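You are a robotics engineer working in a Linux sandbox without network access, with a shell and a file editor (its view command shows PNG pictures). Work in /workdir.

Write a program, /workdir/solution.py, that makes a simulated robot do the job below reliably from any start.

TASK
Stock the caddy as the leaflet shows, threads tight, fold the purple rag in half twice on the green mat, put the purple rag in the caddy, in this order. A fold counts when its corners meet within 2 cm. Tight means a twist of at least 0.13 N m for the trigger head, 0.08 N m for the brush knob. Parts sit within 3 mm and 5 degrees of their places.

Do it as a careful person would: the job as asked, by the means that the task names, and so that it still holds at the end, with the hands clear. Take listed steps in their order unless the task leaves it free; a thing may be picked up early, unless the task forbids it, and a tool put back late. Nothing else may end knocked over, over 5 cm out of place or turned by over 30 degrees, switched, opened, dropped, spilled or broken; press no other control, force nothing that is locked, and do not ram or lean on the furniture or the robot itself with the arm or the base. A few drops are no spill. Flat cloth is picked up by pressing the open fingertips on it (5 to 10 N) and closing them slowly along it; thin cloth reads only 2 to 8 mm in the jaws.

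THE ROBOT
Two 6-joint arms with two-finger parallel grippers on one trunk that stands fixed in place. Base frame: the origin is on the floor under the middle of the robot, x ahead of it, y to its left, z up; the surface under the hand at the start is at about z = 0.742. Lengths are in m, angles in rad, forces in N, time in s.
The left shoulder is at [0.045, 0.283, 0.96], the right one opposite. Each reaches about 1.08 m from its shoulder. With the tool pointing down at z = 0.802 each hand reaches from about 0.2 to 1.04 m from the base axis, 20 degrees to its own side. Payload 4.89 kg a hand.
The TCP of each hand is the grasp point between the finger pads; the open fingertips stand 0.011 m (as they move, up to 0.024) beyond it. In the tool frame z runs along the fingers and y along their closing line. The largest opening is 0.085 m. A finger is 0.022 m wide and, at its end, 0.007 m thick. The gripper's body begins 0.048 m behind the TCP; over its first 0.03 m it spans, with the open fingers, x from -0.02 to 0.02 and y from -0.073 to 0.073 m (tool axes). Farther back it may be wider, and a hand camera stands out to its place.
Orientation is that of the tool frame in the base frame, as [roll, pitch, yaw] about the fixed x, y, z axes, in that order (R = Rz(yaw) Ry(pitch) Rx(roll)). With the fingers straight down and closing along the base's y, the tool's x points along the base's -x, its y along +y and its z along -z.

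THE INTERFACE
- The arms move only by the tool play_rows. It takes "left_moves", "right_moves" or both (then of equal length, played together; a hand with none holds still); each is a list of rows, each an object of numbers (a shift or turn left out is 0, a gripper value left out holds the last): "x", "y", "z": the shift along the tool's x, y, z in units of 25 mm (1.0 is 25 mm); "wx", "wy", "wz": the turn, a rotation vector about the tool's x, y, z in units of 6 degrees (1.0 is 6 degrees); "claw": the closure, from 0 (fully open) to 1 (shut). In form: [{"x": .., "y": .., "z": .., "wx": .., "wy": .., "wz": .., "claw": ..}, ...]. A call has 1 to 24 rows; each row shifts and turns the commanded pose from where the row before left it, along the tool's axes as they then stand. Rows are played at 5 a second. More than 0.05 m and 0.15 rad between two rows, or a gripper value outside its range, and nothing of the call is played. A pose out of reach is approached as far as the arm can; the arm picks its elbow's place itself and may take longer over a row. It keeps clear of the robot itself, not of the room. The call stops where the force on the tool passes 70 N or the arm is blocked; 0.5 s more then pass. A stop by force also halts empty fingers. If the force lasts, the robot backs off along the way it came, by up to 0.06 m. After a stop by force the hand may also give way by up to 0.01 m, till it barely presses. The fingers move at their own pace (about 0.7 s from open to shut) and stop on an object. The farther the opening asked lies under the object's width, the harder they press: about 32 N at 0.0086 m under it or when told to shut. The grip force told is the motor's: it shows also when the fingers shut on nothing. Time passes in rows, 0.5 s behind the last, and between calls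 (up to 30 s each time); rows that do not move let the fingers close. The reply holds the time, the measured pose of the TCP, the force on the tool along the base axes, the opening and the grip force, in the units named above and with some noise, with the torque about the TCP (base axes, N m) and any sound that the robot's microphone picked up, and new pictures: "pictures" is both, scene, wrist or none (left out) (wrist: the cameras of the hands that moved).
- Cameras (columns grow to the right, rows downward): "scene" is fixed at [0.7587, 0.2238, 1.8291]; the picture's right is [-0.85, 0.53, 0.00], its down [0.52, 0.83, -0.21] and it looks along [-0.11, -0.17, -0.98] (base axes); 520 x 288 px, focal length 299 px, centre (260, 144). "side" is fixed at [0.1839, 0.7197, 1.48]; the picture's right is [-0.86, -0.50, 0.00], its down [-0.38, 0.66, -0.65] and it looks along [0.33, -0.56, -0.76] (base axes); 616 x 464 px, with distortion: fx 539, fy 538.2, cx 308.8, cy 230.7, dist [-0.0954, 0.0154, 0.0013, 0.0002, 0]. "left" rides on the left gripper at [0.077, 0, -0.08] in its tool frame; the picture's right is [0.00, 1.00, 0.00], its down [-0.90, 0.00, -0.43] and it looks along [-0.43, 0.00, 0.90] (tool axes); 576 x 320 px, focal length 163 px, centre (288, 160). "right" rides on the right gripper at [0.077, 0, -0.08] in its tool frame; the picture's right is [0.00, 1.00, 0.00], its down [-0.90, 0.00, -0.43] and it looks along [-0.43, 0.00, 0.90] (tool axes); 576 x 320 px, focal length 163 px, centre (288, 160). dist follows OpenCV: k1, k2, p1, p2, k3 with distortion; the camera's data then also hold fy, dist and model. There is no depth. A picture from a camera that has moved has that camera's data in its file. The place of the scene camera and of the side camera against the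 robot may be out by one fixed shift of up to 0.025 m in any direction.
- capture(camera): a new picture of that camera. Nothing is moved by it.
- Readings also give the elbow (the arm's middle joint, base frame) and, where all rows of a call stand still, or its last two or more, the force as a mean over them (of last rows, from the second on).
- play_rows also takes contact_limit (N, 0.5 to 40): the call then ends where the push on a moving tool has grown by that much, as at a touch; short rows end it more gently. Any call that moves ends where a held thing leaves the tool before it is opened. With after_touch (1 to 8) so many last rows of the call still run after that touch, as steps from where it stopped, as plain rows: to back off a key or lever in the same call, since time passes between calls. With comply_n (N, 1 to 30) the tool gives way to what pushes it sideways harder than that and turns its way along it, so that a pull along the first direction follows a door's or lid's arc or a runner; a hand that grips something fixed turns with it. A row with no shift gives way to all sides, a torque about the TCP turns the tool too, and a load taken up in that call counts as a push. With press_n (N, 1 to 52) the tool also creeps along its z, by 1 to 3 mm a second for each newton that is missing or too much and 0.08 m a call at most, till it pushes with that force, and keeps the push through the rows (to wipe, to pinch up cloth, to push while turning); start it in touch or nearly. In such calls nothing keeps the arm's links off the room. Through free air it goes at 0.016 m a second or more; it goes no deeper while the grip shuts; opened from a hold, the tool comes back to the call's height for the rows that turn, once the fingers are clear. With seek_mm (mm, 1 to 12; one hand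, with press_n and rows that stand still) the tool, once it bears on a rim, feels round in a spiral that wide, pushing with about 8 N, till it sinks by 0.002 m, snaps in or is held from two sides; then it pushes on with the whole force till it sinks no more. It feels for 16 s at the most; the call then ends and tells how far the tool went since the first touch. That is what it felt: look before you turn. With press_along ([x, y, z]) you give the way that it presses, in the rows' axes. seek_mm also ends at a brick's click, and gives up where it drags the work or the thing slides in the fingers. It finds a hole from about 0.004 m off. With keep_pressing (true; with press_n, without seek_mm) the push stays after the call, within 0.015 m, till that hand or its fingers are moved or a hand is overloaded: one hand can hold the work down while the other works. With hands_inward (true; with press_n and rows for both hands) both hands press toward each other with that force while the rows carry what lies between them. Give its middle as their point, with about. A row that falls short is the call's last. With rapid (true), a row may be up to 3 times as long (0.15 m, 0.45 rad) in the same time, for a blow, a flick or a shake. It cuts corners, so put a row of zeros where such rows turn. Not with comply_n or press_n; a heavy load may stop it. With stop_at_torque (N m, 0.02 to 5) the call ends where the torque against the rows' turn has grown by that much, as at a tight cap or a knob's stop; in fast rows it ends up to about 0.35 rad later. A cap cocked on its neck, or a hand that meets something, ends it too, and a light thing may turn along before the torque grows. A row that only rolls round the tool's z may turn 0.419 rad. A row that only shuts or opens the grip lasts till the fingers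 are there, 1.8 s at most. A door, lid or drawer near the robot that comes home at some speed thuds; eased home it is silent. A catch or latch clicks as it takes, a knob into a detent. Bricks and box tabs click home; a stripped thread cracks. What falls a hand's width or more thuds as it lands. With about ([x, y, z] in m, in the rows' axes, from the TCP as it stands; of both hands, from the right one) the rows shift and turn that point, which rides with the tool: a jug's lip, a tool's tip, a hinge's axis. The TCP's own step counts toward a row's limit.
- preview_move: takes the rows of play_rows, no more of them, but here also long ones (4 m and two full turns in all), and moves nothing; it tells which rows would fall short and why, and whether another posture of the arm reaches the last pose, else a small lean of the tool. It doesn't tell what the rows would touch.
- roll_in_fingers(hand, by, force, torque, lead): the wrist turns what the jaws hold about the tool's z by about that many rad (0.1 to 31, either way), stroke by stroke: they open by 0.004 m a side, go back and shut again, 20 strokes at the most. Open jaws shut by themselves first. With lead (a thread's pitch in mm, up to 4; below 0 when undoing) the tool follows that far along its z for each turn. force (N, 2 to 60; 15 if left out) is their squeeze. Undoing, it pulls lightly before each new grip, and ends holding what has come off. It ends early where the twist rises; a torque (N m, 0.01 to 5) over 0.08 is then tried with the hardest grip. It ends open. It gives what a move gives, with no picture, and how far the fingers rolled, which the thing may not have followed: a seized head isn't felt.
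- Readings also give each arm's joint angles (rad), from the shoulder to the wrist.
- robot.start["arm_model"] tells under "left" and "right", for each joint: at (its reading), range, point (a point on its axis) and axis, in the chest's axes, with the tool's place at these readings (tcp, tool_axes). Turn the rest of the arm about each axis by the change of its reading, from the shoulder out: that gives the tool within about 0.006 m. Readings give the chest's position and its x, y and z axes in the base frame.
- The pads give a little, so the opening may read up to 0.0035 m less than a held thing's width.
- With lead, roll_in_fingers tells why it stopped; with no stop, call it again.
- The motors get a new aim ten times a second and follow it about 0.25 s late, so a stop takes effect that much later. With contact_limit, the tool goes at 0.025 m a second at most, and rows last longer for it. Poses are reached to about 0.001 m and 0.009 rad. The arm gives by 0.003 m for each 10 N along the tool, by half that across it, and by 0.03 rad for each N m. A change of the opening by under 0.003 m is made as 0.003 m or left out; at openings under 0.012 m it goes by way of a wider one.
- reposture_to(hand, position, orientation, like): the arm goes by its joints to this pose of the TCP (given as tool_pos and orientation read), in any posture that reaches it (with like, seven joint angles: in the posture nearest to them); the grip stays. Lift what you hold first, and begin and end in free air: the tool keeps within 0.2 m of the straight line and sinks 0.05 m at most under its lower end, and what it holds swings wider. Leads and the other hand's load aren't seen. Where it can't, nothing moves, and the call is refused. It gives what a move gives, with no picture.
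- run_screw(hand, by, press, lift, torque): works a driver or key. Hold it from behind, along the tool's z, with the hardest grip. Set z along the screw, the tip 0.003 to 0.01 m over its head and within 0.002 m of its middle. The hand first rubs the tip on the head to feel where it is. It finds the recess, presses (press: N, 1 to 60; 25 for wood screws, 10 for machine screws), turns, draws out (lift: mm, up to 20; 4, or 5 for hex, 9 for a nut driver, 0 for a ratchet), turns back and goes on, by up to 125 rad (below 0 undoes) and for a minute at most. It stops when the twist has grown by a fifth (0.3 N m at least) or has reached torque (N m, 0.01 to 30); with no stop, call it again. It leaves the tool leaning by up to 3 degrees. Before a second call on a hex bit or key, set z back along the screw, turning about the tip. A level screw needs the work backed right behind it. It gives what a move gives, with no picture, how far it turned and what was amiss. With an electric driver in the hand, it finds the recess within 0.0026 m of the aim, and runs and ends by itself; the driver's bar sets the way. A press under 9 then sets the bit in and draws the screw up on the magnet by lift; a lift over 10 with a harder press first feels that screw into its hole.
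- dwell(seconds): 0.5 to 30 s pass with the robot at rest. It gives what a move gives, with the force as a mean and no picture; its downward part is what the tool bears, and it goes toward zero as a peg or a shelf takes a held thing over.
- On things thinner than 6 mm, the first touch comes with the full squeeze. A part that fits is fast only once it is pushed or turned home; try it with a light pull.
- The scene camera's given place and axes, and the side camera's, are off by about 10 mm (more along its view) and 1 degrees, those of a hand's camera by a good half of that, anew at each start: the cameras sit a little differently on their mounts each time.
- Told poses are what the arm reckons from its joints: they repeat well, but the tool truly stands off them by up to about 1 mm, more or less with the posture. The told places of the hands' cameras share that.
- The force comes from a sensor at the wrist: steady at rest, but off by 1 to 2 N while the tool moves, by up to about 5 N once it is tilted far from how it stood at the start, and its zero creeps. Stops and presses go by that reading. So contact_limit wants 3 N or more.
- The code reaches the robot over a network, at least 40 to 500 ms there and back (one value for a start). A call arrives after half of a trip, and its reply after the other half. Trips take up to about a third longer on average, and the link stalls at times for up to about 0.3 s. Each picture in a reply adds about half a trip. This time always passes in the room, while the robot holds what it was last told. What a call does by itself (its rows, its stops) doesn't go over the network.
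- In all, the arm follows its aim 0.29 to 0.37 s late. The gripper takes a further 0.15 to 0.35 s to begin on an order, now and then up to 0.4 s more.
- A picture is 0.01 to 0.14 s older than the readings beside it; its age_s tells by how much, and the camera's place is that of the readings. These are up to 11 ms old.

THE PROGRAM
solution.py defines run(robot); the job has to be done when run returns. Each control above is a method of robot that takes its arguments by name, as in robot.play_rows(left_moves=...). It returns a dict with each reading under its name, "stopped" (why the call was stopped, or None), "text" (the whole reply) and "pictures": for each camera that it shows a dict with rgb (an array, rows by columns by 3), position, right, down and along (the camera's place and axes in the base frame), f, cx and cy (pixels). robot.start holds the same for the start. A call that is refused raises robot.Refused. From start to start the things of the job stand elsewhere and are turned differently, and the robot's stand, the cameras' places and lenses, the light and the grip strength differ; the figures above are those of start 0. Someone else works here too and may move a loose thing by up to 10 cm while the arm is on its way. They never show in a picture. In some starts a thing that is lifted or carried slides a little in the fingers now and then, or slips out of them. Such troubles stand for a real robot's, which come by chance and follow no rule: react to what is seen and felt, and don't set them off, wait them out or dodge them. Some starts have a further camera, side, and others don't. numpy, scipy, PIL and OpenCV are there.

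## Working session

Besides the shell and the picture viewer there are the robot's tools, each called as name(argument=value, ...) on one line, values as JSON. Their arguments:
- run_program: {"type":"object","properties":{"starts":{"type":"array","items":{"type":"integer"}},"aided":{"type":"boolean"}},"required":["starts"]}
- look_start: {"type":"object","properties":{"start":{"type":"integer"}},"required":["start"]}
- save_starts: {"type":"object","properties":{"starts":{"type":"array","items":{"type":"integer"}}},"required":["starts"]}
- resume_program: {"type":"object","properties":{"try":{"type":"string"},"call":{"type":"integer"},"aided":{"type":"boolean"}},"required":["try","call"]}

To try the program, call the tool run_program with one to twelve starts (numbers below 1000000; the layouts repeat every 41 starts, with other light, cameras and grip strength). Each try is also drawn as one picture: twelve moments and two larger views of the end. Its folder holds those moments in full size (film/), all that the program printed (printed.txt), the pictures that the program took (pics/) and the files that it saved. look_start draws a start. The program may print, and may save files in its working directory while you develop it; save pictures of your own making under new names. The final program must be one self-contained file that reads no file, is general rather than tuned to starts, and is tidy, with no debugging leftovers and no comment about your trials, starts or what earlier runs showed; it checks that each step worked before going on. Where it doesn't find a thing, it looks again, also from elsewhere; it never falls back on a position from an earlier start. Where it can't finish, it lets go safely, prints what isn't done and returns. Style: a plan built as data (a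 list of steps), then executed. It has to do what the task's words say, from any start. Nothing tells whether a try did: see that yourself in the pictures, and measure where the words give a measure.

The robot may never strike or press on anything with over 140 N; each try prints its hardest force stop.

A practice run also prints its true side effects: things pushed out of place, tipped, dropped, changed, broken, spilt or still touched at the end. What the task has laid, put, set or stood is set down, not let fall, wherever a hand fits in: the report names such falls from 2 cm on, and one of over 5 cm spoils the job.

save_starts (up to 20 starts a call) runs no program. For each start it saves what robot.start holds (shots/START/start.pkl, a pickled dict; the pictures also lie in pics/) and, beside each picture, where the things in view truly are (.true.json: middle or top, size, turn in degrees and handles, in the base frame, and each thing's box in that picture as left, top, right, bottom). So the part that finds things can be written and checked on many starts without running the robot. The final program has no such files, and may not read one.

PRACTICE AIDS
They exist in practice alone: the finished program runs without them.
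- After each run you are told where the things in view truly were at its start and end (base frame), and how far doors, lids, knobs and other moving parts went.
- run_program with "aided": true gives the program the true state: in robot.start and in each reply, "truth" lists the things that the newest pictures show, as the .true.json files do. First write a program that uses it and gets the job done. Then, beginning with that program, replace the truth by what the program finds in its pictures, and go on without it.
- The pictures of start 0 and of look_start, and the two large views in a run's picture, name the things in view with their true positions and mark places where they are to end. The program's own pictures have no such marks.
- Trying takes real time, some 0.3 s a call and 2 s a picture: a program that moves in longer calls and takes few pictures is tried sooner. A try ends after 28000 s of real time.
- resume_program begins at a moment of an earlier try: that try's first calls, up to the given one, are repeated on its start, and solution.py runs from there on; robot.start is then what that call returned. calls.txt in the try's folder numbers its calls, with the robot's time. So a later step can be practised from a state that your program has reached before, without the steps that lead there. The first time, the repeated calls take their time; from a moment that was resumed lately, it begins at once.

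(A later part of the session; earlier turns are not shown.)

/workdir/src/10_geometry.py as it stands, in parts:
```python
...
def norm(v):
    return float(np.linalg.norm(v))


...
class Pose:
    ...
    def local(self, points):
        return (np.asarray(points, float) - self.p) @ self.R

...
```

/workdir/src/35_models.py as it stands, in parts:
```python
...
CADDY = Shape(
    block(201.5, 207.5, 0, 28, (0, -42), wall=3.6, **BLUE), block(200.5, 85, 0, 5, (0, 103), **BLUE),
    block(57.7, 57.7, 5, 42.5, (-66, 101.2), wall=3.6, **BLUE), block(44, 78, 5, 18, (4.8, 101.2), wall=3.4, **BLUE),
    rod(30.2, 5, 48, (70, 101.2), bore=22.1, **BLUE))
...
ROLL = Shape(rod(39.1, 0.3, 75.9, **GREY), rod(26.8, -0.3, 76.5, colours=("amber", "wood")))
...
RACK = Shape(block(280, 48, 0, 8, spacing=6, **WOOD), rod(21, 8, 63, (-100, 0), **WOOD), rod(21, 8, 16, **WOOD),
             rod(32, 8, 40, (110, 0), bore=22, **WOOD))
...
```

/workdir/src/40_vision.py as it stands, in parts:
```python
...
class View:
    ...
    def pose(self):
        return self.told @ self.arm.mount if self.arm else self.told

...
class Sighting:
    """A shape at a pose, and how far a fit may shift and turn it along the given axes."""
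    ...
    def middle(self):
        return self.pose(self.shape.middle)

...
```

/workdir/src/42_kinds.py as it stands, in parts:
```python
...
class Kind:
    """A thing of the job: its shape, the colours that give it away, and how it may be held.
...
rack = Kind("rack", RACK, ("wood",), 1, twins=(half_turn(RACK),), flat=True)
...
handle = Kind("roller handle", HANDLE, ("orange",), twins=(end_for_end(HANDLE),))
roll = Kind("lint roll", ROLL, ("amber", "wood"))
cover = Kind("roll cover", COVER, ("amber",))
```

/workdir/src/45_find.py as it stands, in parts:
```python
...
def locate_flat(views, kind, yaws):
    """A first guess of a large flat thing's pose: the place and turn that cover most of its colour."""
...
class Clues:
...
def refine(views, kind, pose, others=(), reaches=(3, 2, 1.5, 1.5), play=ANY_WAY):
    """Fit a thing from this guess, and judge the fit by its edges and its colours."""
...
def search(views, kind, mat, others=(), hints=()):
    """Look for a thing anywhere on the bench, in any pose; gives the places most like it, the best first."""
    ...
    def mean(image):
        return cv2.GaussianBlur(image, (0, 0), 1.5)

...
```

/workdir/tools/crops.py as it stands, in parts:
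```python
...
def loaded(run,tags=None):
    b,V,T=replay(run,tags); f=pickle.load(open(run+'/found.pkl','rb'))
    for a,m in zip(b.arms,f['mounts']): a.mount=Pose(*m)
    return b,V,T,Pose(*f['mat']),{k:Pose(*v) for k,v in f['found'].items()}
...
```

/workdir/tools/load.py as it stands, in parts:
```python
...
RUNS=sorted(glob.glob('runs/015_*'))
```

```bash
cd /workdir && cat src/45_find.py; cat tools/t10.py; cat dev/e10.py
```

```text
# ---------------------------------------------------------------- finding things

BENCH = np.array([[-0.26, -0.56], [0.40, 0.62]])


def locate_flat(views, kind, yaws):
    """A first guess of a large flat thing's pose: the place and turn that cover most of its colour."""
    cell, shape = 0.005, kind.shape
    grid = plan_grid(np.arange(-0.2, 1.6, cell), np.arange(-0.9, 0.9, cell), TABLE + shape.middle[2] / 2)
    worth = np.where(colour_table(*kind.telling), 1.0, -0.6 * colour_table("mat", "grey", "white", "beige"))
    evidence = sum(worth[view.labels_at(grid)] for view in views).astype(np.float32)
    steps = np.arange(-int(shape.radius / cell), int(shape.radius / cell) + 1) * cell
    middle = np.r_[shape.middle[:2], shape.vertices[:, 2].min() + MM]
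    found = []
    for yaw in np.radians(yaws):
        footprint = shape.depth(plan_grid(steps, steps, 0.0) @ yawed(yaw) + middle) < 0
        covered = cv2.filter2D(evidence, -1, footprint.astype(np.float32))
        best = np.unravel_index(covered.argmax(), covered.shape)
        found.append((covered[best], Pose(grid[best] - yawed(yaw) @ middle, yawed(yaw)).at_height(TABLE)))
    return max(found, key=lambda item: item[0])[1]


def within_bench(mat, points):
    local = mat.local(points)
    return ((local[..., :2] > BENCH[0]) & (local[..., :2] < BENCH[1])).all(-1)


def seeds(views, kind, colour, allowed, count=6):
    """Points where patches of this colour meet, seen from several places."""
    number, found = COLOURS.index(colour), []
    heights = TABLE + np.arange(0.002, 0.2, 0.003)
    for view in views:
        mask = (view.labels == number).astype(np.uint8)
        _, patches, stats, _ = cv2.connectedComponentsWithStats(mask, connectivity=4)
        spread = stats[1:, cv2.CC_STAT_AREA] ** 0.5 * (view.pose.p[2] - TABLE) / view.focal
        likely = 1 + np.flatnonzero((spread > kind.shape.radius / 12) & (spread < kind.shape.radius * 5))
        if not len(likely):
            continue
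        middles = ndimage.maximum_position(cv2.distanceTransform(mask, cv2.DIST_L2, 3), patches, likely)
        lines = view.on_plane(np.array(middles)[:, None, ::-1], heights)
        labels = np.array([other.labels_at(lines) for other in views])
        weights = np.array([np.linalg.norm(lines - other.pose.p, axis=-1).clip(0.3) / 0.3 for other in views]) ** -4
        hits, seen = labels == number, labels != UNSEEN
        votes = np.where(allowed(lines) & (hits.sum(0) > 1), (hits * weights).sum(0) / ((seen * weights).sum(0) + 0.3), 0)
        votes = ndimage.gaussian_filter1d(votes, 1.5, axis=1) - 0.5 * (heights - TABLE)
        found += [(row.max(), line[row.argmax()]) for row, line in zip(votes, lines) if row.max() > 0.2]
    chosen = []
    for _, point in sorted(found, key=lambda item: -item[0]):
        if all(norm(point - other) > 0.6 * kind.shape.radius for other in chosen):
            chosen.append(point)
    return chosen[:count]


class Clues:
    """The views nearest to a point, and their pixels of a thing's telling colours round it."""

    def __init__(self, views, kind, point, reach):
        showing = [view for view in views if view.labels_at(point) != UNSEEN]
        self.kind, self.views, self.marks = kind, sorted(showing, key=lambda view: norm(view.pose.p - point))[:5], []
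        for view in self.views:
            scale, marks = view.pose.local(point)[2] / view.focal, []
            for colour in kind.telling:
                pixels = np.argwhere(view.mask(colour))[:, ::-1]
                pixels = pixels[np.linalg.norm(pixels - view.project(point), axis=1) * scale < reach]
                picks = np.linspace(0, len(pixels) - 1, min(16, len(pixels) // 3)).astype(int)
                marks.append((pixels[picks], kind.looks[:, COLOURS.index(colour)] == 1, scale))
            self.marks.append(marks)

    def merit(self, turns, places):
        """For many poses at once: how well the shape's colours fill its outline, end there, and account for the marks."""
        kind, shape = self.kind, self.kind.shape
        points = shape.skin[kind.probes] @ turns.transpose(0, 2, 1) + places[:, None]
        normals = shape.skin_normals[kind.probes] @ turns.transpose(0, 2, 1)
        probe = np.arange(len(kind.probes))
        inner = outer = met = inner_count = outer_count = mark_count = 0
        for view, marks in zip(self.views, self.marks):
            uv = view.project(points - 1.5 * MM * normals)
            within, beyond = view.labels_under(uv), view.labels_at(points + 4 * MM * normals)
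            facing = (unit(view.pose.p - points) * normals).sum(-1)
            shown, grazing = (facing > -0.1) & (within != UNSEEN), (1 - abs(facing)) ** 2 * (beyond != UNSEEN)
            inner, inner_count = inner + (shown * kind.looks[probe, within]).sum(1), inner_count + shown.sum(1)
            outer, outer_count = outer + (grazing * kind.looks[probe, beyond]).sum(1), outer_count + grazing.sum(1)
            for pixels, alike, scale in marks:
                near = uv[:, alike]
                gaps = ((near ** 2).sum(-1)[..., None] - 2 * near @ pixels.T).min(1) + (pixels ** 2).sum(1)
                met, mark_count = met + (1 / (1 + gaps * (4 * scale / shape.radius) ** 2)).sum(1), mark_count + len(pixels)
        rise = (turns[:, 2] @ shape.vertices.T).min(1) + places[:, 2] - TABLE
        afloat = np.clip((rise - 0.009) * 3, 0, 0.1) + np.maximum(-rise - 0.002, 0) * 30
        filled = inner / (inner_count + len(probe) / 4) - 0.4 * outer / (outer_count + 1)
        return 0.6 * filled + 0.4 * met / (mark_count + 4) - afloat


def guesses(views, kind, colour, seed, random):
    """The likeliest poses of a thing that has this colour at this point, each with its merit."""
    shape, draws = kind.shape, 6000
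    clues = Clues(views, kind, seed, 1.6 * shape.radius)
    ups = unit(random.normal(size=(draws, 3)))
    ups[::2] = unit(np.vstack([np.eye(3), -np.eye(3), [UP] * 3])[random.integers(9, size=draws // 2)] + 0.01 * ups[::2])
    ahead = unit(np.cross(ups, random.normal(size=(draws, 3))))
    turns = np.stack([ahead, np.cross(ups, ahead), ups], 1)
    anchors = shape.skin[random.choice(kind.probes[kind.looks[:, COLOURS.index(colour)] == 1], draws)]
    places = seed - np.einsum("nij,nj->ni", turns, 0.9 * anchors + 0.1 * shape.middle)
    rise = (turns[:, 2] @ shape.vertices.T).min(1) + places[:, 2] - TABLE
    keep = np.argsort(abs(rise - 0.004) + 0.02 * random.random(draws))[:1500]
    turns, places = turns[keep], places[keep] - UP * np.minimum(rise[keep], 0)[:, None]
    merit = clues.merit(turns, places)
    best = np.argsort(-merit)
    for number, scale in ((24, 0.3), (16, 0.2), (12, 0.15), (8, 0.1), (8, 0.07), (6, 0.05), (6, 0.03)):
        turns, places, tries = turns[best[:number]], places[best[:number]], 32
        steps = random.normal(size=(2, number, tries, 3)) * scale * random.random((2, number, tries, 1))
        steps[:, :, 0] = 0
        middles = np.repeat(places + turns @ shape.middle, tries, 0)
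        turns = Rotation.from_rotvec(1.5 * steps[0].reshape(-1, 3)).as_matrix() @ np.repeat(turns, tries, 0)
        places = middles + 0.8 * shape.radius * steps[1].reshape(-1, 3) - turns @ shape.middle
        merit = clues.merit(turns, places)
        best = merit.reshape(number, tries).argmax(1) + tries * np.arange(number)
        best = best[np.argsort(-merit[best])]
    return [(merit[i], Pose(places[i], turns[i])) for i in best]


def refine(views, kind, pose, others=(), reaches=(3, 2, 1.5, 1.5), play=ANY_WAY):
    """Fit a thing from this guess, and judge the fit by its edges and its colours."""
    sighting = Sighting(kind.shape, pose, ON_TABLE if kind.flat else play)
    fit(views, [sighting], reaches, others=others)
    clues = Clues(views, kind, sighting.middle, 1.2 * kind.shape.radius)
    colours = clues.merit(sighting.pose.R[None], sighting.pose.p[None])[0]
    sighting.merit = (sighting.score + colours) / 2 * min(1.0, sighting.seen / 20)
    return sighting


def best_fit(views, kind, poses, others=()):
    """The best fit from these guesses, from poses near the best and like it, and from the thing standing there."""
    def merit(sighting):
        return sighting.merit

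    random = np.random.default_rng(0)
    best = max((refine(views, kind, pose, others) for pose in poses), key=merit)
    best = max([best, *(refine(views, kind, best.pose @ twin, others, (5, 3, 2, 1.5, 1.5)) for twin in kind.twins)], key=merit)
    if kind.flat:
        return best
    for _ in range(8):
        spin, shift = random.normal(size=(2, 3)) * [[0.12], [0.002]]
        best = max(best, refine(views, kind, best.pose.turned(turn(spin), best.middle).shifted(shift), others), key=merit)
    upright = best.pose.turned(swing(best.pose.axis, UP), best.middle).at_height(TABLE)
    standing = refine(views, kind, upright, others, (4, 3, 2, 1.5), ON_TABLE)
    return standing if standing.merit > best.merit - 0.025 else best


def search(views, kind, mat, others=(), hints=()):
    """Look for a thing anywhere on the bench, in any pose; gives the places most like it, the best first."""
    def allowed(points):
        free = within_bench(mat, points)
        for other in others:
            near = free & (np.linalg.norm(points - other.middle, axis=-1) < other.shape.radius) & (other.shape is not CADDY)
            free[near] = other.shape.depth(other.pose.local(points[near])) > 0.003
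        return free

    random = np.random.default_rng(len(views))
    ranked = [item for colour in kind.telling for seed in seeds(views, kind, colour, allowed)
              for item in guesses(views, kind, colour, seed, random)]
    groups = [[pose] for pose in hints]
    for _, pose in sorted(ranked, key=lambda item: -item[0]):
        middle = pose(kind.shape.middle)
        group = next((group for group in groups if norm(group[0](kind.shape.middle) - middle) < kind.shape.radius), None)
        if group is None:
            groups.append([pose])
        elif len(group) < 5 and all(kind.gap(pose, other) > 0.005 for other in group):
            group.append(pose)
    return sorted((best_fit(views, kind, group, others) for group in groups[:3]), key=lambda sighting: -sighting.merit)


def raised_points(views, mat):
    """Points on whatever stands on the table: for each place, the height at which the pictures agree best."""
    cell, heights = 0.004, np.r_[0:0.06:0.004, 0.06:0.3:0.006]
    ground = mat(plan_grid(*[np.arange(low - 0.05, high + 0.08, cell) for low, high in BENCH.T], 0.0))
    logs = [np.log(view.image + 0.15) for view in views]

    def mean(image):
        return cv2.GaussianBlur(image, (0, 0), 1.5)

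    agreement = []
    for height in heights:
        total, own, count = 0, 0, 0
        for view, image in zip(views, logs):
            uv = view.project(ground + UP * height)
            seen = cv2.erode(view.sees(uv).astype(np.float32), np.ones((5, 5)))
            detail = sample(image, uv)
            detail -= mean(detail)
            detail *= (seen / np.sqrt(mean((detail ** 2).sum(-1)) + 0.02 ** 2))[..., None]
            total, own, count = total + detail, own + (detail ** 2).sum(-1), count + seen
        agreement.append(mean(((total ** 2).sum(-1) - own) / np.maximum(count * (count - 1), 8)))
    agreement = np.array(agreement)
    best, height = agreement.max(0), heights[agreement.argmax(0)]
    sure = (best > 0.4) & (best > agreement[:2].max(0) + 0.15) & (height > 0.01)
    sure &= abs(height - ndimage.median_filter(np.where(sure, height, 0), 5)) < 0.012
    return (ground + UP * height[..., None])[sure]


exec(open('tools/load.py').read())
NAMES={'bottle':'square bottle','brush':'seat brush'}
def err(kind,s,T):
    t=T.get(NAMES.get(kind.name,kind.name))
    if s is None: return 'NONE'
    if t is None: return '%.2f/%d'%(s.merit,np.degrees(s.pose.yaw))
    e=(s.middle-t['centre'])*1000
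    if kind is caddy: e[2]=0
    return '%s(%.1f|%.0f/%d|%.2f)'%('!!' if norm(e)>6 else '',norm(e),np.degrees(s.pose.tilt),t['tilt'],s.merit)
def calib(b,V):
    mat=Sighting(MAT,locate_flat(b.first,green_mat,range(-20,21,4)))
    fit(V,[mat],(12,8,5),by_colour=True,arms=b.arms)
    c=best_fit(V,caddy,[locate_flat(V,caddy,range(0,180,4))])
    fit(V,[mat,c],(6,4),by_colour=True,arms=b.arms)
    c=best_fit(V,caddy,[c.pose])
    fit(V,[mat,c],(3,2,1.5,1.5),arms=b.arms)
    return mat,c
def everything(run):
    t0=time.time(); b,V,T=replay(run); S=[v for v in V if v.tag=='survey']
    mat,c=calib(b,S); found={caddy:c}; second={}
    found[rack]=best_fit(S,rack,[locate_flat(S,rack,range(0,180,4))],[c])
    for k in (bottle,handle,cover,brush,knob,roll,tube,trigger):
        hints=[found[rack].pose@Pose([-0.1,0,0.008])] if k is tube else []
        s=search(S,k,mat.pose,[x for x in found.values() if x],hints); found[k]=s[0] if s else None; second[k]='%.2f'%s[1].merit if len(s)>1 else ''
    fit(S,[mat]+[s for s in found.values() if s and s.merit>0.5],(2,1.5,1.5),arms=b.arms)
    pickle.dump(dict(mounts=[(a.mount.p,a.mount.R) for a in b.arms],mat=(mat.pose.p,mat.pose.R),found={k.name:(s.pose.p,s.pose.R) for k,s in found.items() if s}),open(run+'/found.pkl','wb'))
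    return run[-2:]+' %.0fs '%(time.time()-t0)+' '.join(k.name.split()[-1][:4]+err(k,s,T)+second.get(k,'')[1:] for k,s in found.items())
if __name__=='__main__':
    from multiprocessing import Pool
    runs=[r for r in RUNS if len(sys.argv)<2 or r[-2:] in sys.argv[1:]]
    for l in Pool(2).imap(everything,runs): print(l)
import pickle
class Log:
    def __init__(s,robot):
        s.robot=robot; s.items=[]; s.start={k:v for k,v in robot.start.items()}; s.T={}
        s.note(robot.start)
    def note(s,r):
        for t in r.get('truth',[]): s.T[t['name']+('_top' if 'top' in t else '')]=t
    def snap(s,b,a,tag):
        r=b.call('capture',camera=a.side); s.note(r)
        s.items.append(dict(tag=tag,side=a.side,pic=r['pictures'][a.side],readings={k:v for k,v in b.readings.items() if k.startswith(SIDES)},truth=dict(s.T)))
    def save(s): pickle.dump(dict(start=s.start,items=s.items),open('log.pkl','wb'))
def within_reach(arm,pose):
    base=arm.kin.base@arm.kin.flip
    for _ in range(40):
        if arm.kin.solve(pose)[0]>0.015: break
        pose=pose.shifted(0.01*unit((base-pose.p)*[1,1,0]))
    for k in range(20):
        r=arm.kin.solve(pose)[1]
        if abs(r)<2.8: break
        pose=min((Pose(pose.p,yawed(d)@pose.R) for d in (0.1,-0.1)),key=lambda p:abs(arm.kin.solve(p)[1]))
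    return pose
SURVEY=[((-0.08,0.14,0),(-0.08,-0.42,0)),((0.14,0.16,100),(0.14,-0.42,-100)),((0.17,0.46,155),(0.12,-0.12,-155)),((0.02,0.52,-120),(0.02,-0.1,120)),((-0.12,0.45,-30),(-0.12,-0.15,30))]
def run(robot):
    b=Body(robot); L,R=b.arms; log=Log(robot)
    try:
        pics=robot.start['pictures']
        views=[View(pics[a.side],a) for a in b.arms]+[View(pics['scene'])]
        mat=locate_mat(views); print('mat',mat.p,mat.yaw,log.T['green mat_top']['top'])
        b.move({a:[a.pose.at_height(1.06)] for a in b.arms})
        for pair in SURVEY:
            b.move({a:[within_reach(a,Pose(mat([x,y,1.06-TABLE]),fingers_down(math.radians(yaw))))] for a,(x,y,yaw) in zip(b.arms,pair)})
            for a in b.arms: log.snap(b,a,'survey')
        b.move({R:[Pose([0.4,-0.55,1.06],fingers_down())]})
        def close(a,n,z):
            for yaw in (-2.0,0,2.0):
                P=within_reach(a,Pose([*log.T[n]['centre'][:2],z],fingers_down(yaw)))
                if P.p[0]>mat.p[0]+0.16: P=P.shifted([mat.p[0]+0.16-P.p[0],0,0])
                if norm((P.p-a.pose.p)[:2])>0.08: a.move(a.pose.at_height(1.0),P.at_height(1.0))
                a.move(P); log.snap(b,a,n)
        for n in ('caddy','trigger head','roller handle'): close(L,n,0.94)
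        b.move({L:[L.pose.at_height(1.06),Pose([0.4,0.55,1.06],fingers_down())]})
        for n in ('square bottle','brush knob','lint roll'): close(R,n,0.92)
    finally: log.save()
```

```bash
cd /workdir && cat tools/load.py; cat dev/cl.py; cat dev/aid.py; cat tools/crops.py tools/mont.py tools/cv.py tools/table.py
```

```text
import sys,glob,pickle,os,time
os.chdir('/workdir')
for f in sorted(glob.glob('src/*.py')): exec(compile(open(f).read(),f,'exec'))
np.set_printoptions(precision=4,suppress=True,linewidth=200)
sys.path.insert(0,'tools')
class Rb: pass
def replay(run,tags=None):
    d=pickle.load(open(f'{run}/log.pkl','rb')); r=Rb(); r.start=d['start']; b=Body(r); pics=r.start['pictures']
    b.first=[View(pics[a.side],a) for a in b.arms]+[View(pics['scene'])] if 'scene' in pics else []; out=[]
    for i,e in enumerate(d['items']):
        if tags and e['tag'] not in tags and i not in tags: continue
        b.readings.update(e['readings']); pic=e['pic']
        if 'jpg' in pic: pic['rgb']=cv2.imdecode(pic['jpg'],1)
        v=View(pic,getattr(b,e['side'])); v.tag=e['tag']; v.rgb=pic['rgb']; v.truth=e.get('truth'); v.n=i; v.item=e; v.tool=v.arm.pose; out.append(v)
    return b,out,d['items'][-1].get('truth')
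PAL=dict(mat=(40,90,50),grey=(160,160,160),beige=(220,210,170),blue=(40,90,220),purple=(170,60,220),wood=(130,90,30),amber=(255,190,90),orange=(255,100,0),red=(220,0,40),green=(0,255,80),dark=(20,20,20),white=(255,255,255),unseen=(60,0,0))
def labelimg(v): return np.array([PAL[c] for c in COLOURS],np.uint8)[v.labels]
def overlay(v,sightings,centre=None,half=60,sc=4,labels=False,base=None):
    im=base if base is not None else labelimg(v) if labels else v.rgb
    c=v.project(centre) if centre is not None else v.centre
    hw,hh=(half,half) if np.isscalar(half) else half
    M=np.array([[sc,0,sc*(hw-c[0])],[0,sc,sc*(hh-c[1])]],float)
    o=cv2.warpAffine(im,M,(int(2*hw*sc),int(2*hh*sc)),flags=cv2.INTER_CUBIC)
    for s in sightings:
        _,uv,_=edge_samples(v,s,sightings)
        for u in uv@M[:,:2].T+M[:,2]: cv2.circle(o,tuple((u*8).round().astype(int).tolist()),6,(255,255,0),-1,cv2.LINE_AA,3)
    return o
def save(ims,cols,name='a'):
    H=max(a.shape[0] for a in ims);W=max(a.shape[1] for a in ims); rows=(len(ims)+cols-1)//cols
    M=np.zeros((rows*H,cols*W,3),np.uint8)
    for i,a in enumerate(ims): M[i//cols*H:i//cols*H+a.shape[0],i%cols*W:i%cols*W+a.shape[1]]=a
    cv2.imwrite(f'view/{name}.png',M[:,:,::-1])
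def truthpose(t,shape=None):
    return Pose([t['centre'][0],t['centre'][1],t['foot_top_z'][0]],yawed(math.radians(t['yaw'])))
RUNS=sorted(glob.glob('runs/015_*'))
import os,re
START=int(re.findall(r'start(\d+)',os.getcwd())[-1]); V=START//41
def clear(x):
    b=x.b; L,R=b.arms; M=np.array(x.T['green mat_top']['top'])
    b.move({L:[Pose([0.4,0.6,1.05],fingers_down())],R:[Pose([M[0]-0.05,M[1]-0.25,1.05],fingers_down())]}); x.snap(R)
    C=x.pose('caddy')
    for n,tip,w,xy in (('square bottle',0.068,0.05,(-0.06,-0.1)),('roll cover',0.05,0.046,(0.06,-0.1)),('lint roll',0.05,0.039,(0.06,0.02)),('seat brush',0.012,0.035,(-0.05,0.01)),('brush knob',0.01,0.028,(0,-0.04))):
        P=x.pose(n); yaw=wrap(P.yaw+(np.pi/2 if 'brush' in n else 0),np.pi if 'brush' in n else np.pi/2)
        G=Pose(P.p+UP*(tip+finger_reach(w)),fingers_down(yaw))
        R.set_opening(w+0.022); R.move(R.pose.at_height(0.95),G.at_height(0.95),G); R.set_opening(0)
        D=Pose(C([*xy,0])*[1,1,0]+UP*(G.p[2]+0.007),fingers_down(0))
        if 'knob' in n or 'brush' in n: D=D.raised(0.07)
        R.move(G.at_height(1.0),D.at_height(1.0),D); R.set_opening(w+0.02); R.move(D.at_height(1.0))
    R.move(Pose([M[0],M[1]-0.15,1.05],fingers_down())); x.snap(R,'cleared')
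def corners(x): return np.array(x.T['purple rag']['own_corners'])
def rag(x,tag,cam=None):
    L,R=x.b.arms
    x.snap(cam or R,tag); c=corners(x); t=x.T['purple rag']
    x.log[-1]['corners']=c
    print(tag,'t%.0f'%x.b.readings['clock'],'w%.1f %.1f'%(L.opening*1000,R.opening*1000),'open',t.get('lies_open'),'top %.0f'%((t['top_z']-TABLE)*1000),' '.join('(%d,%d,%d)'%tuple(p) for p in ((c-[0,0,TABLE])*1000).round()),'|',' '.join(a.side[0]+'(%d,%d,%d)'%tuple(p) for a in (L,R) for p in (a.pose.local(c)*1000).round() if norm(p)<60),{k:v for k,v in t.items() if k not in('name','centre','corners','top_z','own_corners','lies_open','box')} or '')
def pinch(x,G,op=0.03,force=7,high=0.012):
    """G: {arm: pose with fingertip point as p}"""
    b=x.b; c0=1-op/0.085
    b.play({a:[{'claw':c0}] for a in G})
    P={a:g.shifted(-g.axis*finger_reach(op)+UP*high) for a,g in G.items()}
    b.move({a:[a.pose.at_height(max(a.pose.p[2],0.92)),p.at_height(0.92),p] for a,p in P.items()})
    for a in G:
        a.play(a.rows([a.pose.raised(-0.004*(i+1)) for i in range(int(high/0.004)+2)]),contact_limit=4)
        a.play([{'claw':c0}]*2+[{'claw':c0+(1-c0)*(i+1)/6} for i in range(6)]+[{'claw':1.0}]*2,press_n=force,press_along=(-a.pose.R[2]).tolist())
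        print('   pinch',a.side,'z %.1f w %.1f'%((a.pose.p[2]-TABLE)*1000,a.opening*1000),a.force)
def tip(a): return Pose(a.pose([0,0,0.024]),a.pose.R)
def tcp(p,R): return Pose(p-R[:,2]*0.024,R)
def flat(p): return np.array([p[0],p[1],TABLE])
def look(x,tag,c=None):
    L,R=x.b.arms; c=corners(x).mean(0) if c is None else c
    x.b.move({L:[L.pose.at_height(1.0),Pose([0.45,0.35,1.02],fingers_down(-1.0))],R:[R.pose.at_height(1.0),Pose([c[0],c[1]-0.0,1.0],fingers_down(np.pi/2))]}); rag(x,tag)
def spread(x,M):
    b=x.b; L,R=b.arms
    b.move({a:[a.pose.raised(0.05)] for a in b.arms},step=0.02)
    yc=M[1]-0.12; x0=M[0]-0.14
    RL,RR=fingers_down(-np.pi/2),fingers_down(np.pi/2)
    def both(X,z,half): return {L:[tcp(np.array([X,yc+half,TABLE+z]),RL)],R:[tcp(np.array([X,yc-half,TABLE+z]),RR)]}
    b.move({a:[a.pose.at_height(1.0)] for a in b.arms},step=0.03)
    b.move(both(x0,0.31,0.10),step=0.03); b.play({a:[{'x':0}]*3 for a in b.arms})
    b.move(both(x0,0.31,0.15),step=0.004,contact_limit=3); half=(L.pose.p[1]-R.pose.p[1])/2-0.003
    rag(x,'hang %.3f'%half)
    W=[both(x0-0.02,0.275,half),both(x0+0.02,0.25,half),both(x0+0.275,0.012,half)]
    b.move({a:[w[a][0] for w in W] for a in b.arms},step=0.02)
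    b.play({a:[{'claw':0.6}] for a in b.arms}); look(x,'laid')
def first(x,M):
    L,R=x.b.arms; c=corners(x)
    pinch(x,{L:Pose(flat(c[3]+heading(np.radians(190))*0.02),fingers_down(np.radians(-130))),R:Pose(flat(c[2]+np.array([0.016,0.012,0])),fingers_down(np.radians(0)))},0.035,high=0.024)
    spread(x,M)
def arc(s,goal,ax,lean,h,end): return [tcp(s.p+(goal-s.p)*(1-np.cos(np.pi*t))/2+UP*(h*np.sin(np.pi*t)+end*t),turn(ax*lean*t)@s.R) for t in np.linspace(0,1,13)[1:]]
def fold1(x,op,lean,short,rel,end=0.014):
    b=x.b; L,R=b.arms; c=corners(x)
    far=np.argsort(-c[:,0])[:2]; near=np.argsort(c[:,0])[:2]; far=far[np.argsort(-c[far,1])]; near=near[np.argsort(-c[near,1])]
    e=unit((c[far[1]]-c[far[0]])*[1,1,0]); n=np.cross(e,UP)
    G={L:Pose(flat(c[far[0]]+e*0.012+n*(op/2-0.003)),fingers_down(bearing(e))),R:Pose(flat(c[far[1]]-e*0.012+n*(op/2-0.003)),fingers_down(bearing(-e)))}
    pinch(x,G,op); x.snap(R); c=corners(x)
    b.move({a:arc(tip(a),flat(c[j])+(e if a is L else -e)*0.012-n*short,np.cross(UP,n),lean,0.085,end) for a,j in ((L,near[0]),(R,near[1]))},step=0.02)
    b.play({a:[{'claw':1-rel/0.085}] for a in b.arms}); b.move({a:[a.pose.shifted(-a.pose.axis*0.05)] for a in b.arms},step=0.015); look(x,'fold1')
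    c=corners(x); print('   FOLD1',op,lean,short,rel,[(((c[i]-c[j])@n*1000).round(),((c[i]-c[j])@e*1000).round()) for i,j in zip(far,near)])
def fold2(x,op,lean,short,rel,along):
    b=x.b; L,R=b.arms; c=corners(x); o=np.argsort(c[:,1]); r,l=o[:2],o[2:]
    n=unit((c[l].mean(0)-c[r].mean(0))*[1,1,0]); e=np.cross(n,UP); edge=c[r][np.argmin(c[r]@n)]; edge=edge+e*((c[r].mean(0)-edge)@e)
    pinch(x,{R:Pose(flat(edge+e*along+n*(op/2-0.004)),fingers_down(bearing(e)))},op,high=0.02); rag(x,'pinched2'); c=corners(x)
    R.move(*arc(tip(R),flat(c[l].mean(0))+e*along-n*short,np.cross(UP,n),lean,0.08,0.022),step=0.02); rag(x,'over2')
    R.set_opening(rel); R.move(R.pose.shifted(-R.pose.axis*0.06),step=0.015); look(x,'fold2')
    c=corners(x); print('   FOLD2',op,lean,short,rel,along,[(((p-c[l].mean(0))@n*1000).round(),((p-c[l].mean(0))@e*1000).round()) for p in c[[*r,*l]]])
def carry(x,op,along,rel):
    b=x.b; L,R=b.arms; c=corners(x); n=np.array([0,-1.,0]); e=np.array([1.,0,0]); p=np.array([c[:,0].mean(),c[:,1].max(),TABLE])
    pinch(x,{R:Pose(p+e*along+n*(op/2-0.004),fingers_down(0))},op,high=0.03,force=9); rag(x,'pinched4')
    s=tip(R); R.move(tcp(s.p+n*0.03+UP*0.1,s.R),tcp(s.p+n*0.06+UP*0.17,s.R),step=0.02); R.rest(3)
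    H=R.pose; L.move(Pose(H.p+[0,0.26,-0.02],turn([-1.0,0,0])@fingers_down(np.pi/2))); rag(x,'side',L); L.move(Pose([0.45,0.35,1.02],fingers_down(-1.0)))
    R.move(tcp(s.p+n*0.25+UP*0.17,s.R),tcp(s.p+n*0.25+UP*0.115,s.R),tcp(s.p+n*0.13+UP*0.02,s.R),step=0.02); rag(x,'over4')
    R.set_opening(rel); R.move(R.pose.shifted(-R.pose.axis*0.06),step=0.015); look(x,'carried')
def midcarry(x,op,yaw,off,to,force=9,rel=0.08):
    b=x.b; L,R=b.arms; t=x.T['purple rag']; c=corners(x); m=flat(t['centre']); d=unit((c.mean(0)-m)*[1,1,0])
    q=np.array(t['corners']); a=wrap(bearing(q[1]-q[0]),np.pi/2)
    pinch(x,{R:Pose(m+d*off,fingers_down(a+yaw))},op,high=0.035,force=force); rag(x,'pinchedM')
    s=R.pose; R.move(s.raised(0.14),step=0.02); R.rest(3)
    H=R.pose; L.move(Pose(H.p+[0,0.26,0.02],turn([-0.9,0,0])@fingers_down(np.pi/2))); rag(x,'side',L); L.move(Pose([0.45,0.35,1.02],fingers_down(-1.0)))
    R.move(s.raised(0.14).shifted(to),s.raised(0.03).shifted(to),step=0.02); R.move(s.raised(-0.005).shifted(to),step=0.004,contact_limit=3); rag(x,'overM')
    c0=1-R.opening/0.085; c1=1-rel/0.085
    R.play([{'claw':c0+(c1-c0)*(i+1)/6} for i in range(6)]+[{'x':0}]*2,press_n=2); R.move(R.pose.raised(0.06),step=0.015); look(x,'carried')
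    c=corners(x); print('   SPREAD',np.linalg.norm((c[:,None]-c)[...,:2],axis=-1).max().round(3),np.linalg.norm(c[:,None]-c,axis=-1).max().round(3))
def scoop(x,p,n,op,tilt,force,out=0.004,rel=0.05,tilt2=None,lean=0.0):
    """p: edge point; n: inward"""
    b=x.b; L,R=b.arms; e=np.cross(UP,n); c0=1-op/0.085
    R0=turn(-e*tilt)@fingers_down(bearing(e) if e[0]>-0.3 else bearing(-e))
    side=-R0[:,1]*np.sign(R0[:,1]@n)
    P=Pose(flat(p)-n*out-side*op/2-R0[:,2]*finger_reach(op)+UP*0.025,R0)
    R.set_opening(op); R.move(P.at_height(0.92),P); R.move(P.raised(-0.03),step=0.004,contact_limit=5)
    z0=R.pose.p[2]
    rows=R.rows([R.pose]*2+[R.pose.turned(turn(-e*((tilt2 or tilt)-tilt)*(i+1)/8),R.pose([0,0,.022])) for i in range(8)])+[{},{}]
    for r,c in zip(rows,[c0]*2+[c0+(0.9-c0)*(i+1)/8 for i in range(8)]+[1.0]*2): r['claw']=c
    R.play(rows,press_n=force,press_along=(-R.pose.R[2]).tolist()); print('   z0 %.1f z %.1f'%((z0-TABLE)*1000,(R.pose.p[2]-TABLE)*1000),R.force); rag(x,'scooped')
    s=tip(R); R.move(tcp(s.p+n*0.03+UP*0.1,s.R),tcp(s.p+n*0.06+UP*0.19,s.R),step=0.02); R.rest(2)
    H=R.pose; L.move(Pose(H.p+[0,0.28,-0.02],turn([-1.0,0,0])@fingers_down(np.pi/2))); rag(x,'side',L); L.move(Pose([0.45,0.35,1.02],fingers_down(-1.0)))
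    q=flat(s.p)+[0.05,-0.05,0]; R1=turn(-e*lean)@s.R
    R.move(tcp(q+n*0.11+UP*0.19,s.R),tcp(q+n*0.11+UP*0.125,s.R),tcp(q+n*0.07+UP*0.09,s.R),tcp(q+UP*0.016,R1),step=0.02); rag(x,'over4')
    R.set_opening(rel); R.move(R.pose.shifted(-R.pose.axis*0.06),step=0.015); look(x,'carried')
    c=corners(x); print('   SPREAD',np.linalg.norm((c[:,None]-c)[...,:2],axis=-1).max().round(3),np.linalg.norm(c[:,None]-c,axis=-1).max().round(3))
import pickle,time
np.set_printoptions(precision=4,suppress=True,linewidth=200)
class X:
    def __init__(s,robot):
        s.robot=robot; print('arm_model' in robot.start); robot.start.setdefault('arm_model',ARM_MODEL); s.b=Body(robot); s.T={}; s.note(robot.start); s.t0=time.time(); s.log=[]
    def note(s,r):
        for t in r.get('truth',[]): s.T[t['name']+('_top' if 'top' in t else '')]=t
    def snap(s,a,tag=''):
        r=s.robot.capture(camera=a.side); s.note(r)
        s.log.append(dict(tag=tag,side=a.side,pic=r['pictures'][a.side],p=a.pose.p,R=a.pose.R,w=a.opening))
    def save(s): pickle.dump(dict(log=s.log,truth=list(s.T.values())),open('log.pkl','wb'))
    def pose(s,n):
        t=s.T[n]; return Pose([*t['centre'][:2],t['foot_top_z'][0]],yawed(math.radians(t['yaw'])))
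    def pr(s,a,tag):
        r=s.b.readings; ex=[l for l in r['text'].split('\n') if not l.startswith(('left','right','chest','clock','stopped'))]
        print(tag,a.pose.p,'yaw%.0f'%np.degrees(wrap(a.pose.yaw-np.pi)),'F',a.force,'Mz',a.reading('moment')[2],'w',a.opening,a.reading('grip_force'),(r['stopped'] or '')[:14],'t',r['clock'],*ex)
    def show(s,n):
        t=s.T[n]; c=s.pose('caddy'); print('   ',n,c.local(t['centre'])*1000,t['foot_top_z'],'yaw',t['yaw']-s.T['caddy']['yaw'],'tilt',t['tilt'],'| caddy',s.T['caddy']['centre'],s.T['caddy']['yaw'])
    def over(s,a,P,z=1.0): a.move(a.pose.at_height(max(z,a.pose.p[2])),P.at_height(z))
    def down(s,a,dist,lim=6):
        n=math.ceil(dist/0.004); return a.play([{'z':dist/n/0.025}]*n,contact_limit=lim)
    def pick(s,a,n,tipz,w,yaw,off=(0,0,0),sq=None):
        for k in range(2):
            P=s.pose(n); G=Pose(P(off)+UP*(tipz+finger_reach(w)),fingers_down(yaw(P) if callable(yaw) else yaw))
            a.set_opening(min(0.085,w+0.022)); s.over(a,G); a.move(G.raised(0.05)); s.snap(a,'pre '+n)
            if norm(s.pose(n).p-P.p)<0.002: break
            print('MOVED',n,P.p,s.T[n])
        a.move(G)
        a.set_opening(0 if sq is None else w-sq); s.pr(a,'grip '+n)
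        a.move(G.at_height(1.0)); s.snap(a,'held '+n); s.pr(a,' lifted')
        return tipz+finger_reach(w)
exec(open('tools/load.py').read())
def loaded(run,tags=None):
    b,V,T=replay(run,tags); f=pickle.load(open(run+'/found.pkl','rb'))
    for a,m in zip(b.arms,f['mounts']): a.mount=Pose(*m)
    return b,V,T,Pose(*f['mat']),{k:Pose(*v) for k,v in f['found'].items()}
if __name__=='__main__':
  ims=[]
  for a in sys.argv[1:]:
    s,n=a.split(':'); b,V,T,mat,F=loaded('runs/015_start'+s,['survey']); c=np.array([t for k,t in T.items() if n in k][0]['centre'])
    W=sorted([v for v in V if v.labels_at(c)!=UNSEEN],key=lambda v:norm(v.pose.p-c))[:4]; print(a,len([v for v in V if v.labels_at(c)!=UNSEEN]))
    row=[overlay(v,[],c,26,3.8,l) for v in W for l in (False,True)]; ims+=row+[row[0]*0]*(8-len(row))
  save(ims,8)
import sys,cv2,numpy as np
# mont.py out cols scale [rot] files...
out,cols,sc=sys.argv[1],int(sys.argv[2]),float(sys.argv[3]); fs=sys.argv[4:]
rot=False;crop=None
if fs[0]=='rot': rot=True; fs=fs[1:]
if fs[0].startswith('crop='): crop=[int(v) for v in fs[0][5:].split(',')]; fs=fs[1:]
ims=[]
for f in fs:
    a=cv2.imread(f)
    if crop: a=a[crop[1]:crop[3],crop[0]:crop[2]]
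    if rot: a=a[::-1,::-1]
    a=cv2.resize(a,None,fx=sc,fy=sc,interpolation=cv2.INTER_CUBIC if sc>=1 else cv2.INTER_AREA)
    p=f.split('/'); lab=(p[1] if len(p)>2 else '')+' '+p[-1][:-4]
    cv2.putText(a,lab,(3,12),0,0.4,(0,255,255),1)
    ims.append(a)
H=max(a.shape[0] for a in ims);W=max(a.shape[1] for a in ims)
rows=(len(ims)+cols-1)//cols
M=np.zeros((rows*H,cols*W,3),np.uint8)
for i,a in enumerate(ims): M[i//cols*H:i//cols*H+a.shape[0],i%cols*W:i%cols*W+a.shape[1]]=a
cv2.imwrite(out,M)
exec(open('tools/load.py').read())
# usage: cv.py cols runs... [tags=a,b]  : rectified top views (or raw for tags starting with 'hang'/'side') of logged cloth pictures
args=sys.argv[1:]; cols=int(args[0]); tags=[a[5:].split(',') for a in args if a.startswith('tags=')]; ims=[]
S=0.85
for run in [r for a in args[1:] if not a.startswith('tags=') for r in sorted(glob.glob('runs/'+a))]:
    d=pickle.load(open(run+'/log.pkl','rb'))
    for e in d['log']:
        if 'corners' not in e or (tags and not any(e['tag'].startswith(t) for t in tags[0])): continue
        v=View(e['pic']); rgb=e['pic']['rgb']; C=e['corners']; c=C.mean(0); N=380
        if e['tag'].startswith(('hang','side','lift')):
            u0=v.project(c); im=cv2.warpAffine(rgb,np.array([[2,0,N/2-2*u0[0]],[0,2,N/2-2*u0[1]]]),(N,N),flags=cv2.INTER_CUBIC); U=(v.project(C)-u0)*2+N/2
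        else:
            h=N/2/S/1000; g=np.stack(np.meshgrid(c[1]-np.linspace(-h,h,N),c[0]-np.linspace(-h,h,N),[0.746]),-1)[:,:,0][...,[1,0,2]]
            im=np.ascontiguousarray(sample(rgb,v.project(g))); q=v.on_plane(v.project(C),0.746); U=N/2-(q-c)[:,1::-1]*1000*S
        for i,(p,u) in enumerate(zip(C,U)):
            u=tuple(int(k) for k in np.clip(u,-999,999)); cv2.circle(im,u,4,(255,255,0),1); cv2.putText(im,'%d:%d'%(i,(p[2]-.742)*1000),u,0,.4,(255,255,0))
        cv2.putText(im,run.split('start')[1]+' '+e['tag'],(3,12),0,.5,(255,255,255)); ims.append(im)
save(ims,cols)
import json,glob,pickle,os,sys
def things(s):
    th={}
    for f in glob.glob(f'shots/{s}/pics/*.true.json'):
        for t in json.load(open(f))['things']:
            k=t['name']+('_top' if 'top' in t else '')
            th[k]=t
    return th
if __name__=='__main__':
  for s in range(41):
    th=things(s)
    def f(k,z=False):
        if k not in th: return '   ?   '
        t=th[k];c=t.get('centre',t.get('top'))
        return f"{c[0]:.2f},{c[1]:+.2f}"+(f",{c[2]:.3f}" if z else '')+(f" T{t['tilt']}" if t.get('tilt') else '')
    print(s,'mat',f('green mat_top'),'cad',f('caddy'),int(th['caddy']['yaw']),'| tube',f('dip tube',1),'| hnd',f('roller handle',1),'| trg',f('trigger head',1),int(th['trigger head']['yaw']),'|',[ (k,th[k]['tilt']) for k in ['square bottle','seat brush','lint roll','roll cover','brush knob'] if k in th and th[k]['tilt']], th['purple rag']['lies_open'])
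```

View /workdir/start0/pics/000_side.png

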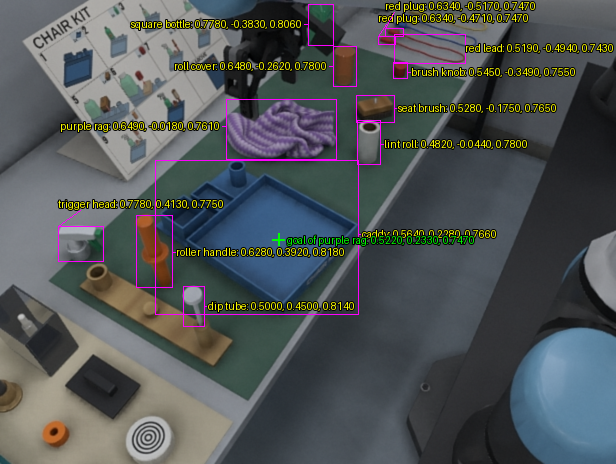

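```bash
cd /workdir && export OMP_NUM_THREADS=1 OPENBLAS_NUM_THREADS=1 && python tools/crops.py 63:'lint roll' 77:'lint roll' 66:'roll cover' 66:'lint roll' && cat tools/t12.py tools/t14.py
```

```text
63:lint roll 4
77:lint roll 4
66:roll cover 6
66:lint roll 6
exec(open('tools/crops.py').read().split("if __name__")[0])
def one(s):
    b,V,T,mat,F=loaded('runs/015_start'+s,['survey']); t0=time.time(); P=raised_points(V,mat); dt=time.time()-t0
    g=mat(plan_grid(np.arange(0.48,-0.31,-0.002),np.arange(0.70,-0.61,-0.002),0))
    W=[(sample(v.rgb,v.project(g)).astype(float),v.sees(v.project(g))/np.linalg.norm((g-v.pose.p)[...,:2],axis=-1).clip(0.02)**6) for v in V]
    im=(sum(a*w[...,None] for a,w in W)/(sum(w for a,w in W)+1e-9)[...,None]*0.8).astype(np.uint8)
    q=mat.local(P); col=cv2.applyColorMap((q[:,2]/0.28*255).clip(0,255).astype(np.uint8)[:,None],cv2.COLORMAP_TURBO)[:,0,::-1]
    im=np.ascontiguousarray(im)
    for p,c in zip(q,col): cv2.circle(im,(int((0.70-p[1])/0.002),int((0.48-p[0])/0.002)),1,c.tolist(),-1)
    cv2.putText(im,'%s %d %.1fs'%(s,len(P),dt),(3,12),0,.5,(255,255,255)); return im
from multiprocessing import Pool
save(Pool(2).map(one,sys.argv[1:]),2)
exec(open('tools/crops.py').read().split("if __name__")[0])
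def one(r):
    b,V,T,mat,F=loaded(r); S=[v for v in V if v.tag=='survey']; C=[v for v in V if v.tag=='trigger head']; c=np.array(T['trigger head']['centre'])
    out=r[-2:]+' tilt %d '%T['trigger head']['tilt']
    sd=seeds(S,trigger,mat,[]); out+='seeds '+' '.join('%d'%(norm(s-c)*1000) for s in sd)
    rnd=np.random.default_rng(0)
    for W in (S,C):
      out+=' |'
      for s in [s for s in (sd if W is S else seeds(C,trigger,mat,[])) if norm(s-c)<0.05][:3]:
        near=sorted([v for v in W if v.labels_at(s)!=UNSEEN],key=lambda v:norm(v.pose.p-s))[:6]
        for g in guesses(near,trigger,s,rnd):
            f=refine(W,trigger,g); out+=' (%.2f>%.2f e%.2f d%d t%d)'%(colour_merit(near,trigger,g.R[None],g.p[None])[0],f.merit,f.score,norm(f.middle-c)*1000,np.degrees(f.pose.tilt))
    return out
from multiprocessing import Pool
for l in Pool(2).imap(one,[r for r in RUNS if r[-2:] in ('43','57','71','52','49','66','63')]): print(l)
```

View /workdir/view/a.png

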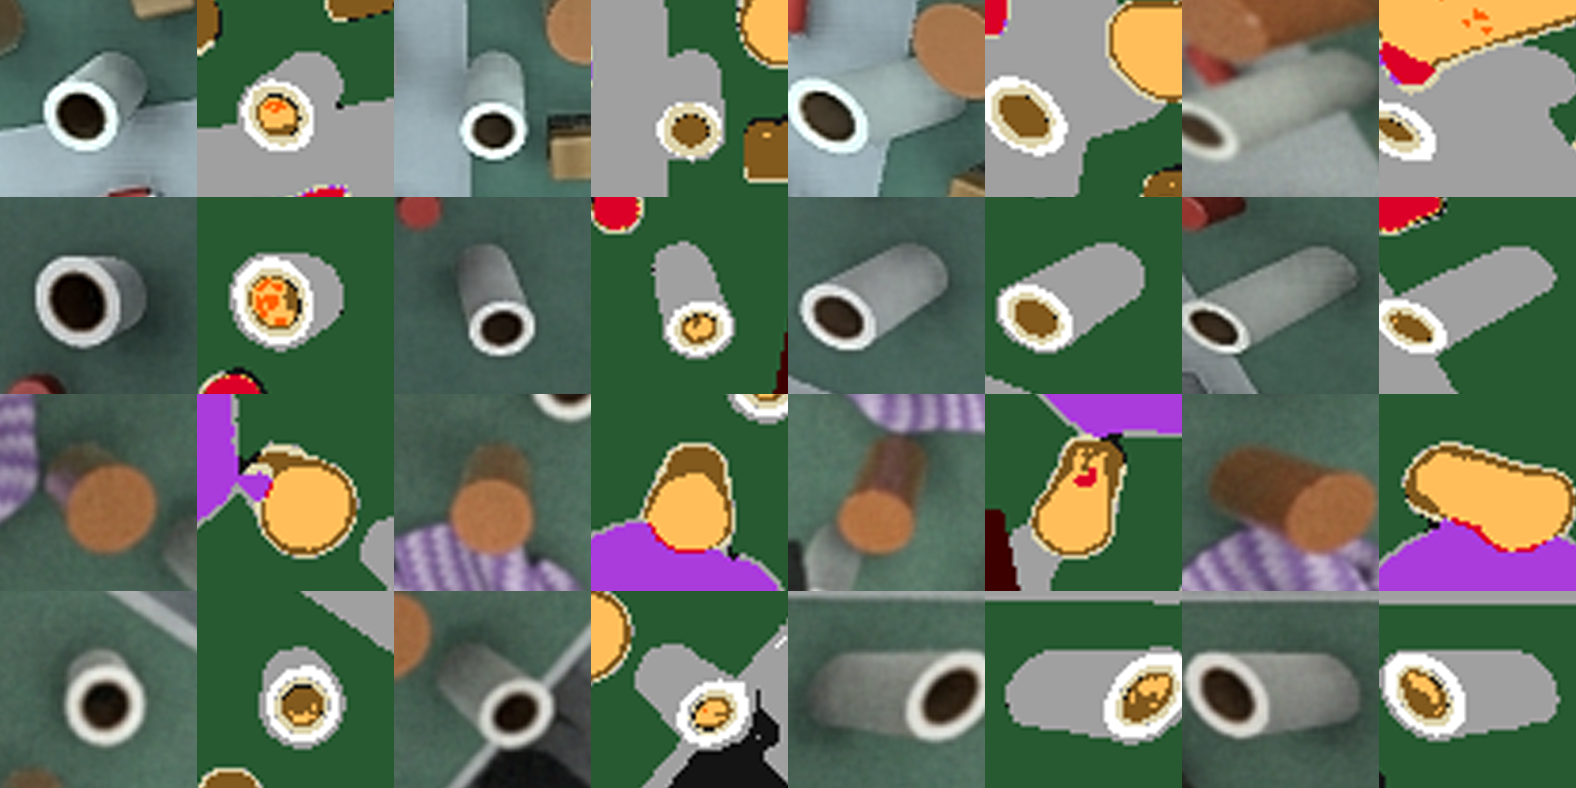

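```bash
cd /workdir && export OMP_NUM_THREADS=1 OPENBLAS_NUM_THREADS=1 && python - <<'E'
import re
s=open('src/45_find.py').read()
s=s.replace("TABLE + shape.middle[2] / 2)","TABLE + shape.solids[0].vertices[:, 2].mean())")
open('src/45_find.py','w').write(s)
s=open('src/42_kinds.py').read()
s=s.replace('roll = Kind("lint roll", ROLL, ("amber", "wood"))','roll = Kind("lint roll", ROLL, ("white", "amber", "wood"))')
open('src/42_kinds.py','w').write(s)
E
cat > tools/t15.py <<'E'
exec(open('tools/crops.py').read().split("if __name__")[0])
def one(r):
    b,V,T,mat,F=loaded(r,['survey']); c=Sighting(CADDY,F['caddy'])
    g=locate_flat(V,rack,range(0,180,4)); out=r[-2:]+' '+str(mat.local(g(RACK.middle*[1,1,0]))*1000)
    for P in (g,g@rack.twins[0]):
        s=refine(V,rack,P,[c],(5,3,2,1.5,1.5)); out+=' | %.2f e%.2f %s %d'%(s.merit,s.score,(mat.local(s.pose.p)*1000).round(1),np.degrees(s.pose.yaw))
    others=[Sighting(k.shape,F[k.name]) for k in (caddy,bottle,handle,cover,brush,knob)]
    S=search(V,roll,mat,others); t=np.array(T['lint roll']['centre'])
    return out+'   roll '+' '.join('(%.2f %d t%d)'%(s.merit,norm(s.middle-t)*1000,np.degrees(s.pose.tilt)) for s in S)
from multiprocessing import Pool
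for l in Pool(2).imap(one,RUNS): print(l)
E
python tools/t15.py
```

```text
43 [  4.6673 410.5424  -0.214 ] | 0.67 e0.72 [ -0.  409.7   0.7] 0 | 0.57 e0.52 [  5.9 409.6   0.5] 179   roll (0.76 0 t0) (0.46 438 t125) (0.44 286 t0)
44 [  5.8395 409.5669  -0.1493] | 0.73 e0.79 [ -0.2 409.4   0.7] 0 | 0.60 e0.57 [  5.3 409.4   0.5] -179   roll (0.71 1 t4) (0.47 325 t5) (0.40 261 t66)
49 [  4.448  410.5562   0.5168] | 0.70 e0.74 [ -0.  410.3   0.4] 0 | 0.59 e0.56 [  4.6 410.1   0.4] 179   roll (0.69 1 t0) (0.42 138 t0) (0.39 246 t114)
52 [  9.0991 410.5637   0.1403] | 0.72 e0.76 [ -0.1 409.7   0.5] 0 | 0.60 e0.56 [  7.5 409.5   0.6] -179   roll (0.70 0 t0) (0.39 165 t6) (0.36 229 t65)
57 [  4.9635 410.5227   0.3845] | 0.72 e0.78 [ -0.  409.6   0.7] 0 | 0.61 e0.58 [  4.3 409.4   0.7] -179   roll (0.74 1 t0) (0.42 169 t7) (0.42 641 t149)
59 [  5.5068 410.6763   0.576 ] | 0.68 e0.73 [  0.2 409.7   0.6] 0 | 0.55 e0.53 [  6.3 409.7   0.5] 179   roll (0.73 1 t0) (0.41 527 t59) (0.40 218 t19)
61 [  5.4542 410.6395   0.0623] | 0.71 e0.77 [ -0.  409.1   0.9] 0 | 0.59 e0.55 [  5.6 409.    0.9] -179   roll (0.72 0 t0) (0.47 459 t52) (0.38 168 t0)
63 [  4.2116 411.0292  -0.0869] | 0.67 e0.66 [ -0.3 409.8   0.9] 0 | 0.58 e0.50 [  5.1 409.8   0.8] 179   roll (0.65 1 t0) (0.48 88 t0) (0.44 858 t75)
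66 [  5.4261 409.6576  -0.4256] | 0.67 e0.70 [ -0.3 409.3   0.6] 0 | 0.57 e0.51 [  6.3 409.2   0.2] -179   roll (0.68 1 t0) (0.43 89 t0) (0.41 140 t67)
67 [  5.3716 411.6808   0.3811] | 0.66 e0.66 [  0.2 410.2   0.4] 0 | 0.56 e0.49 [  5.6 410.    0.4] -179   roll (0.72 1 t0) (0.39 348 t74) (0.39 164 t0)
71 [  3.6702 414.1255  -0.206 ] | 0.68 e0.73 [  0.2 409.8   0.5] 0 | 0.58 e0.54 [  5.9 409.8   0.4] 179   roll (0.75 1 t0) (0.42 105 t0) (0.41 376 t63)
77 [  4.3095 409.841   -0.0244] | 0.70 e0.75 [ -0.1 410.7  -0.1] 0 | 0.62 e0.60 [  4.1 410.5  -0. ] 179   roll (0.70 2 t0) (0.42 421 t48) (0.42 149 t9)
```

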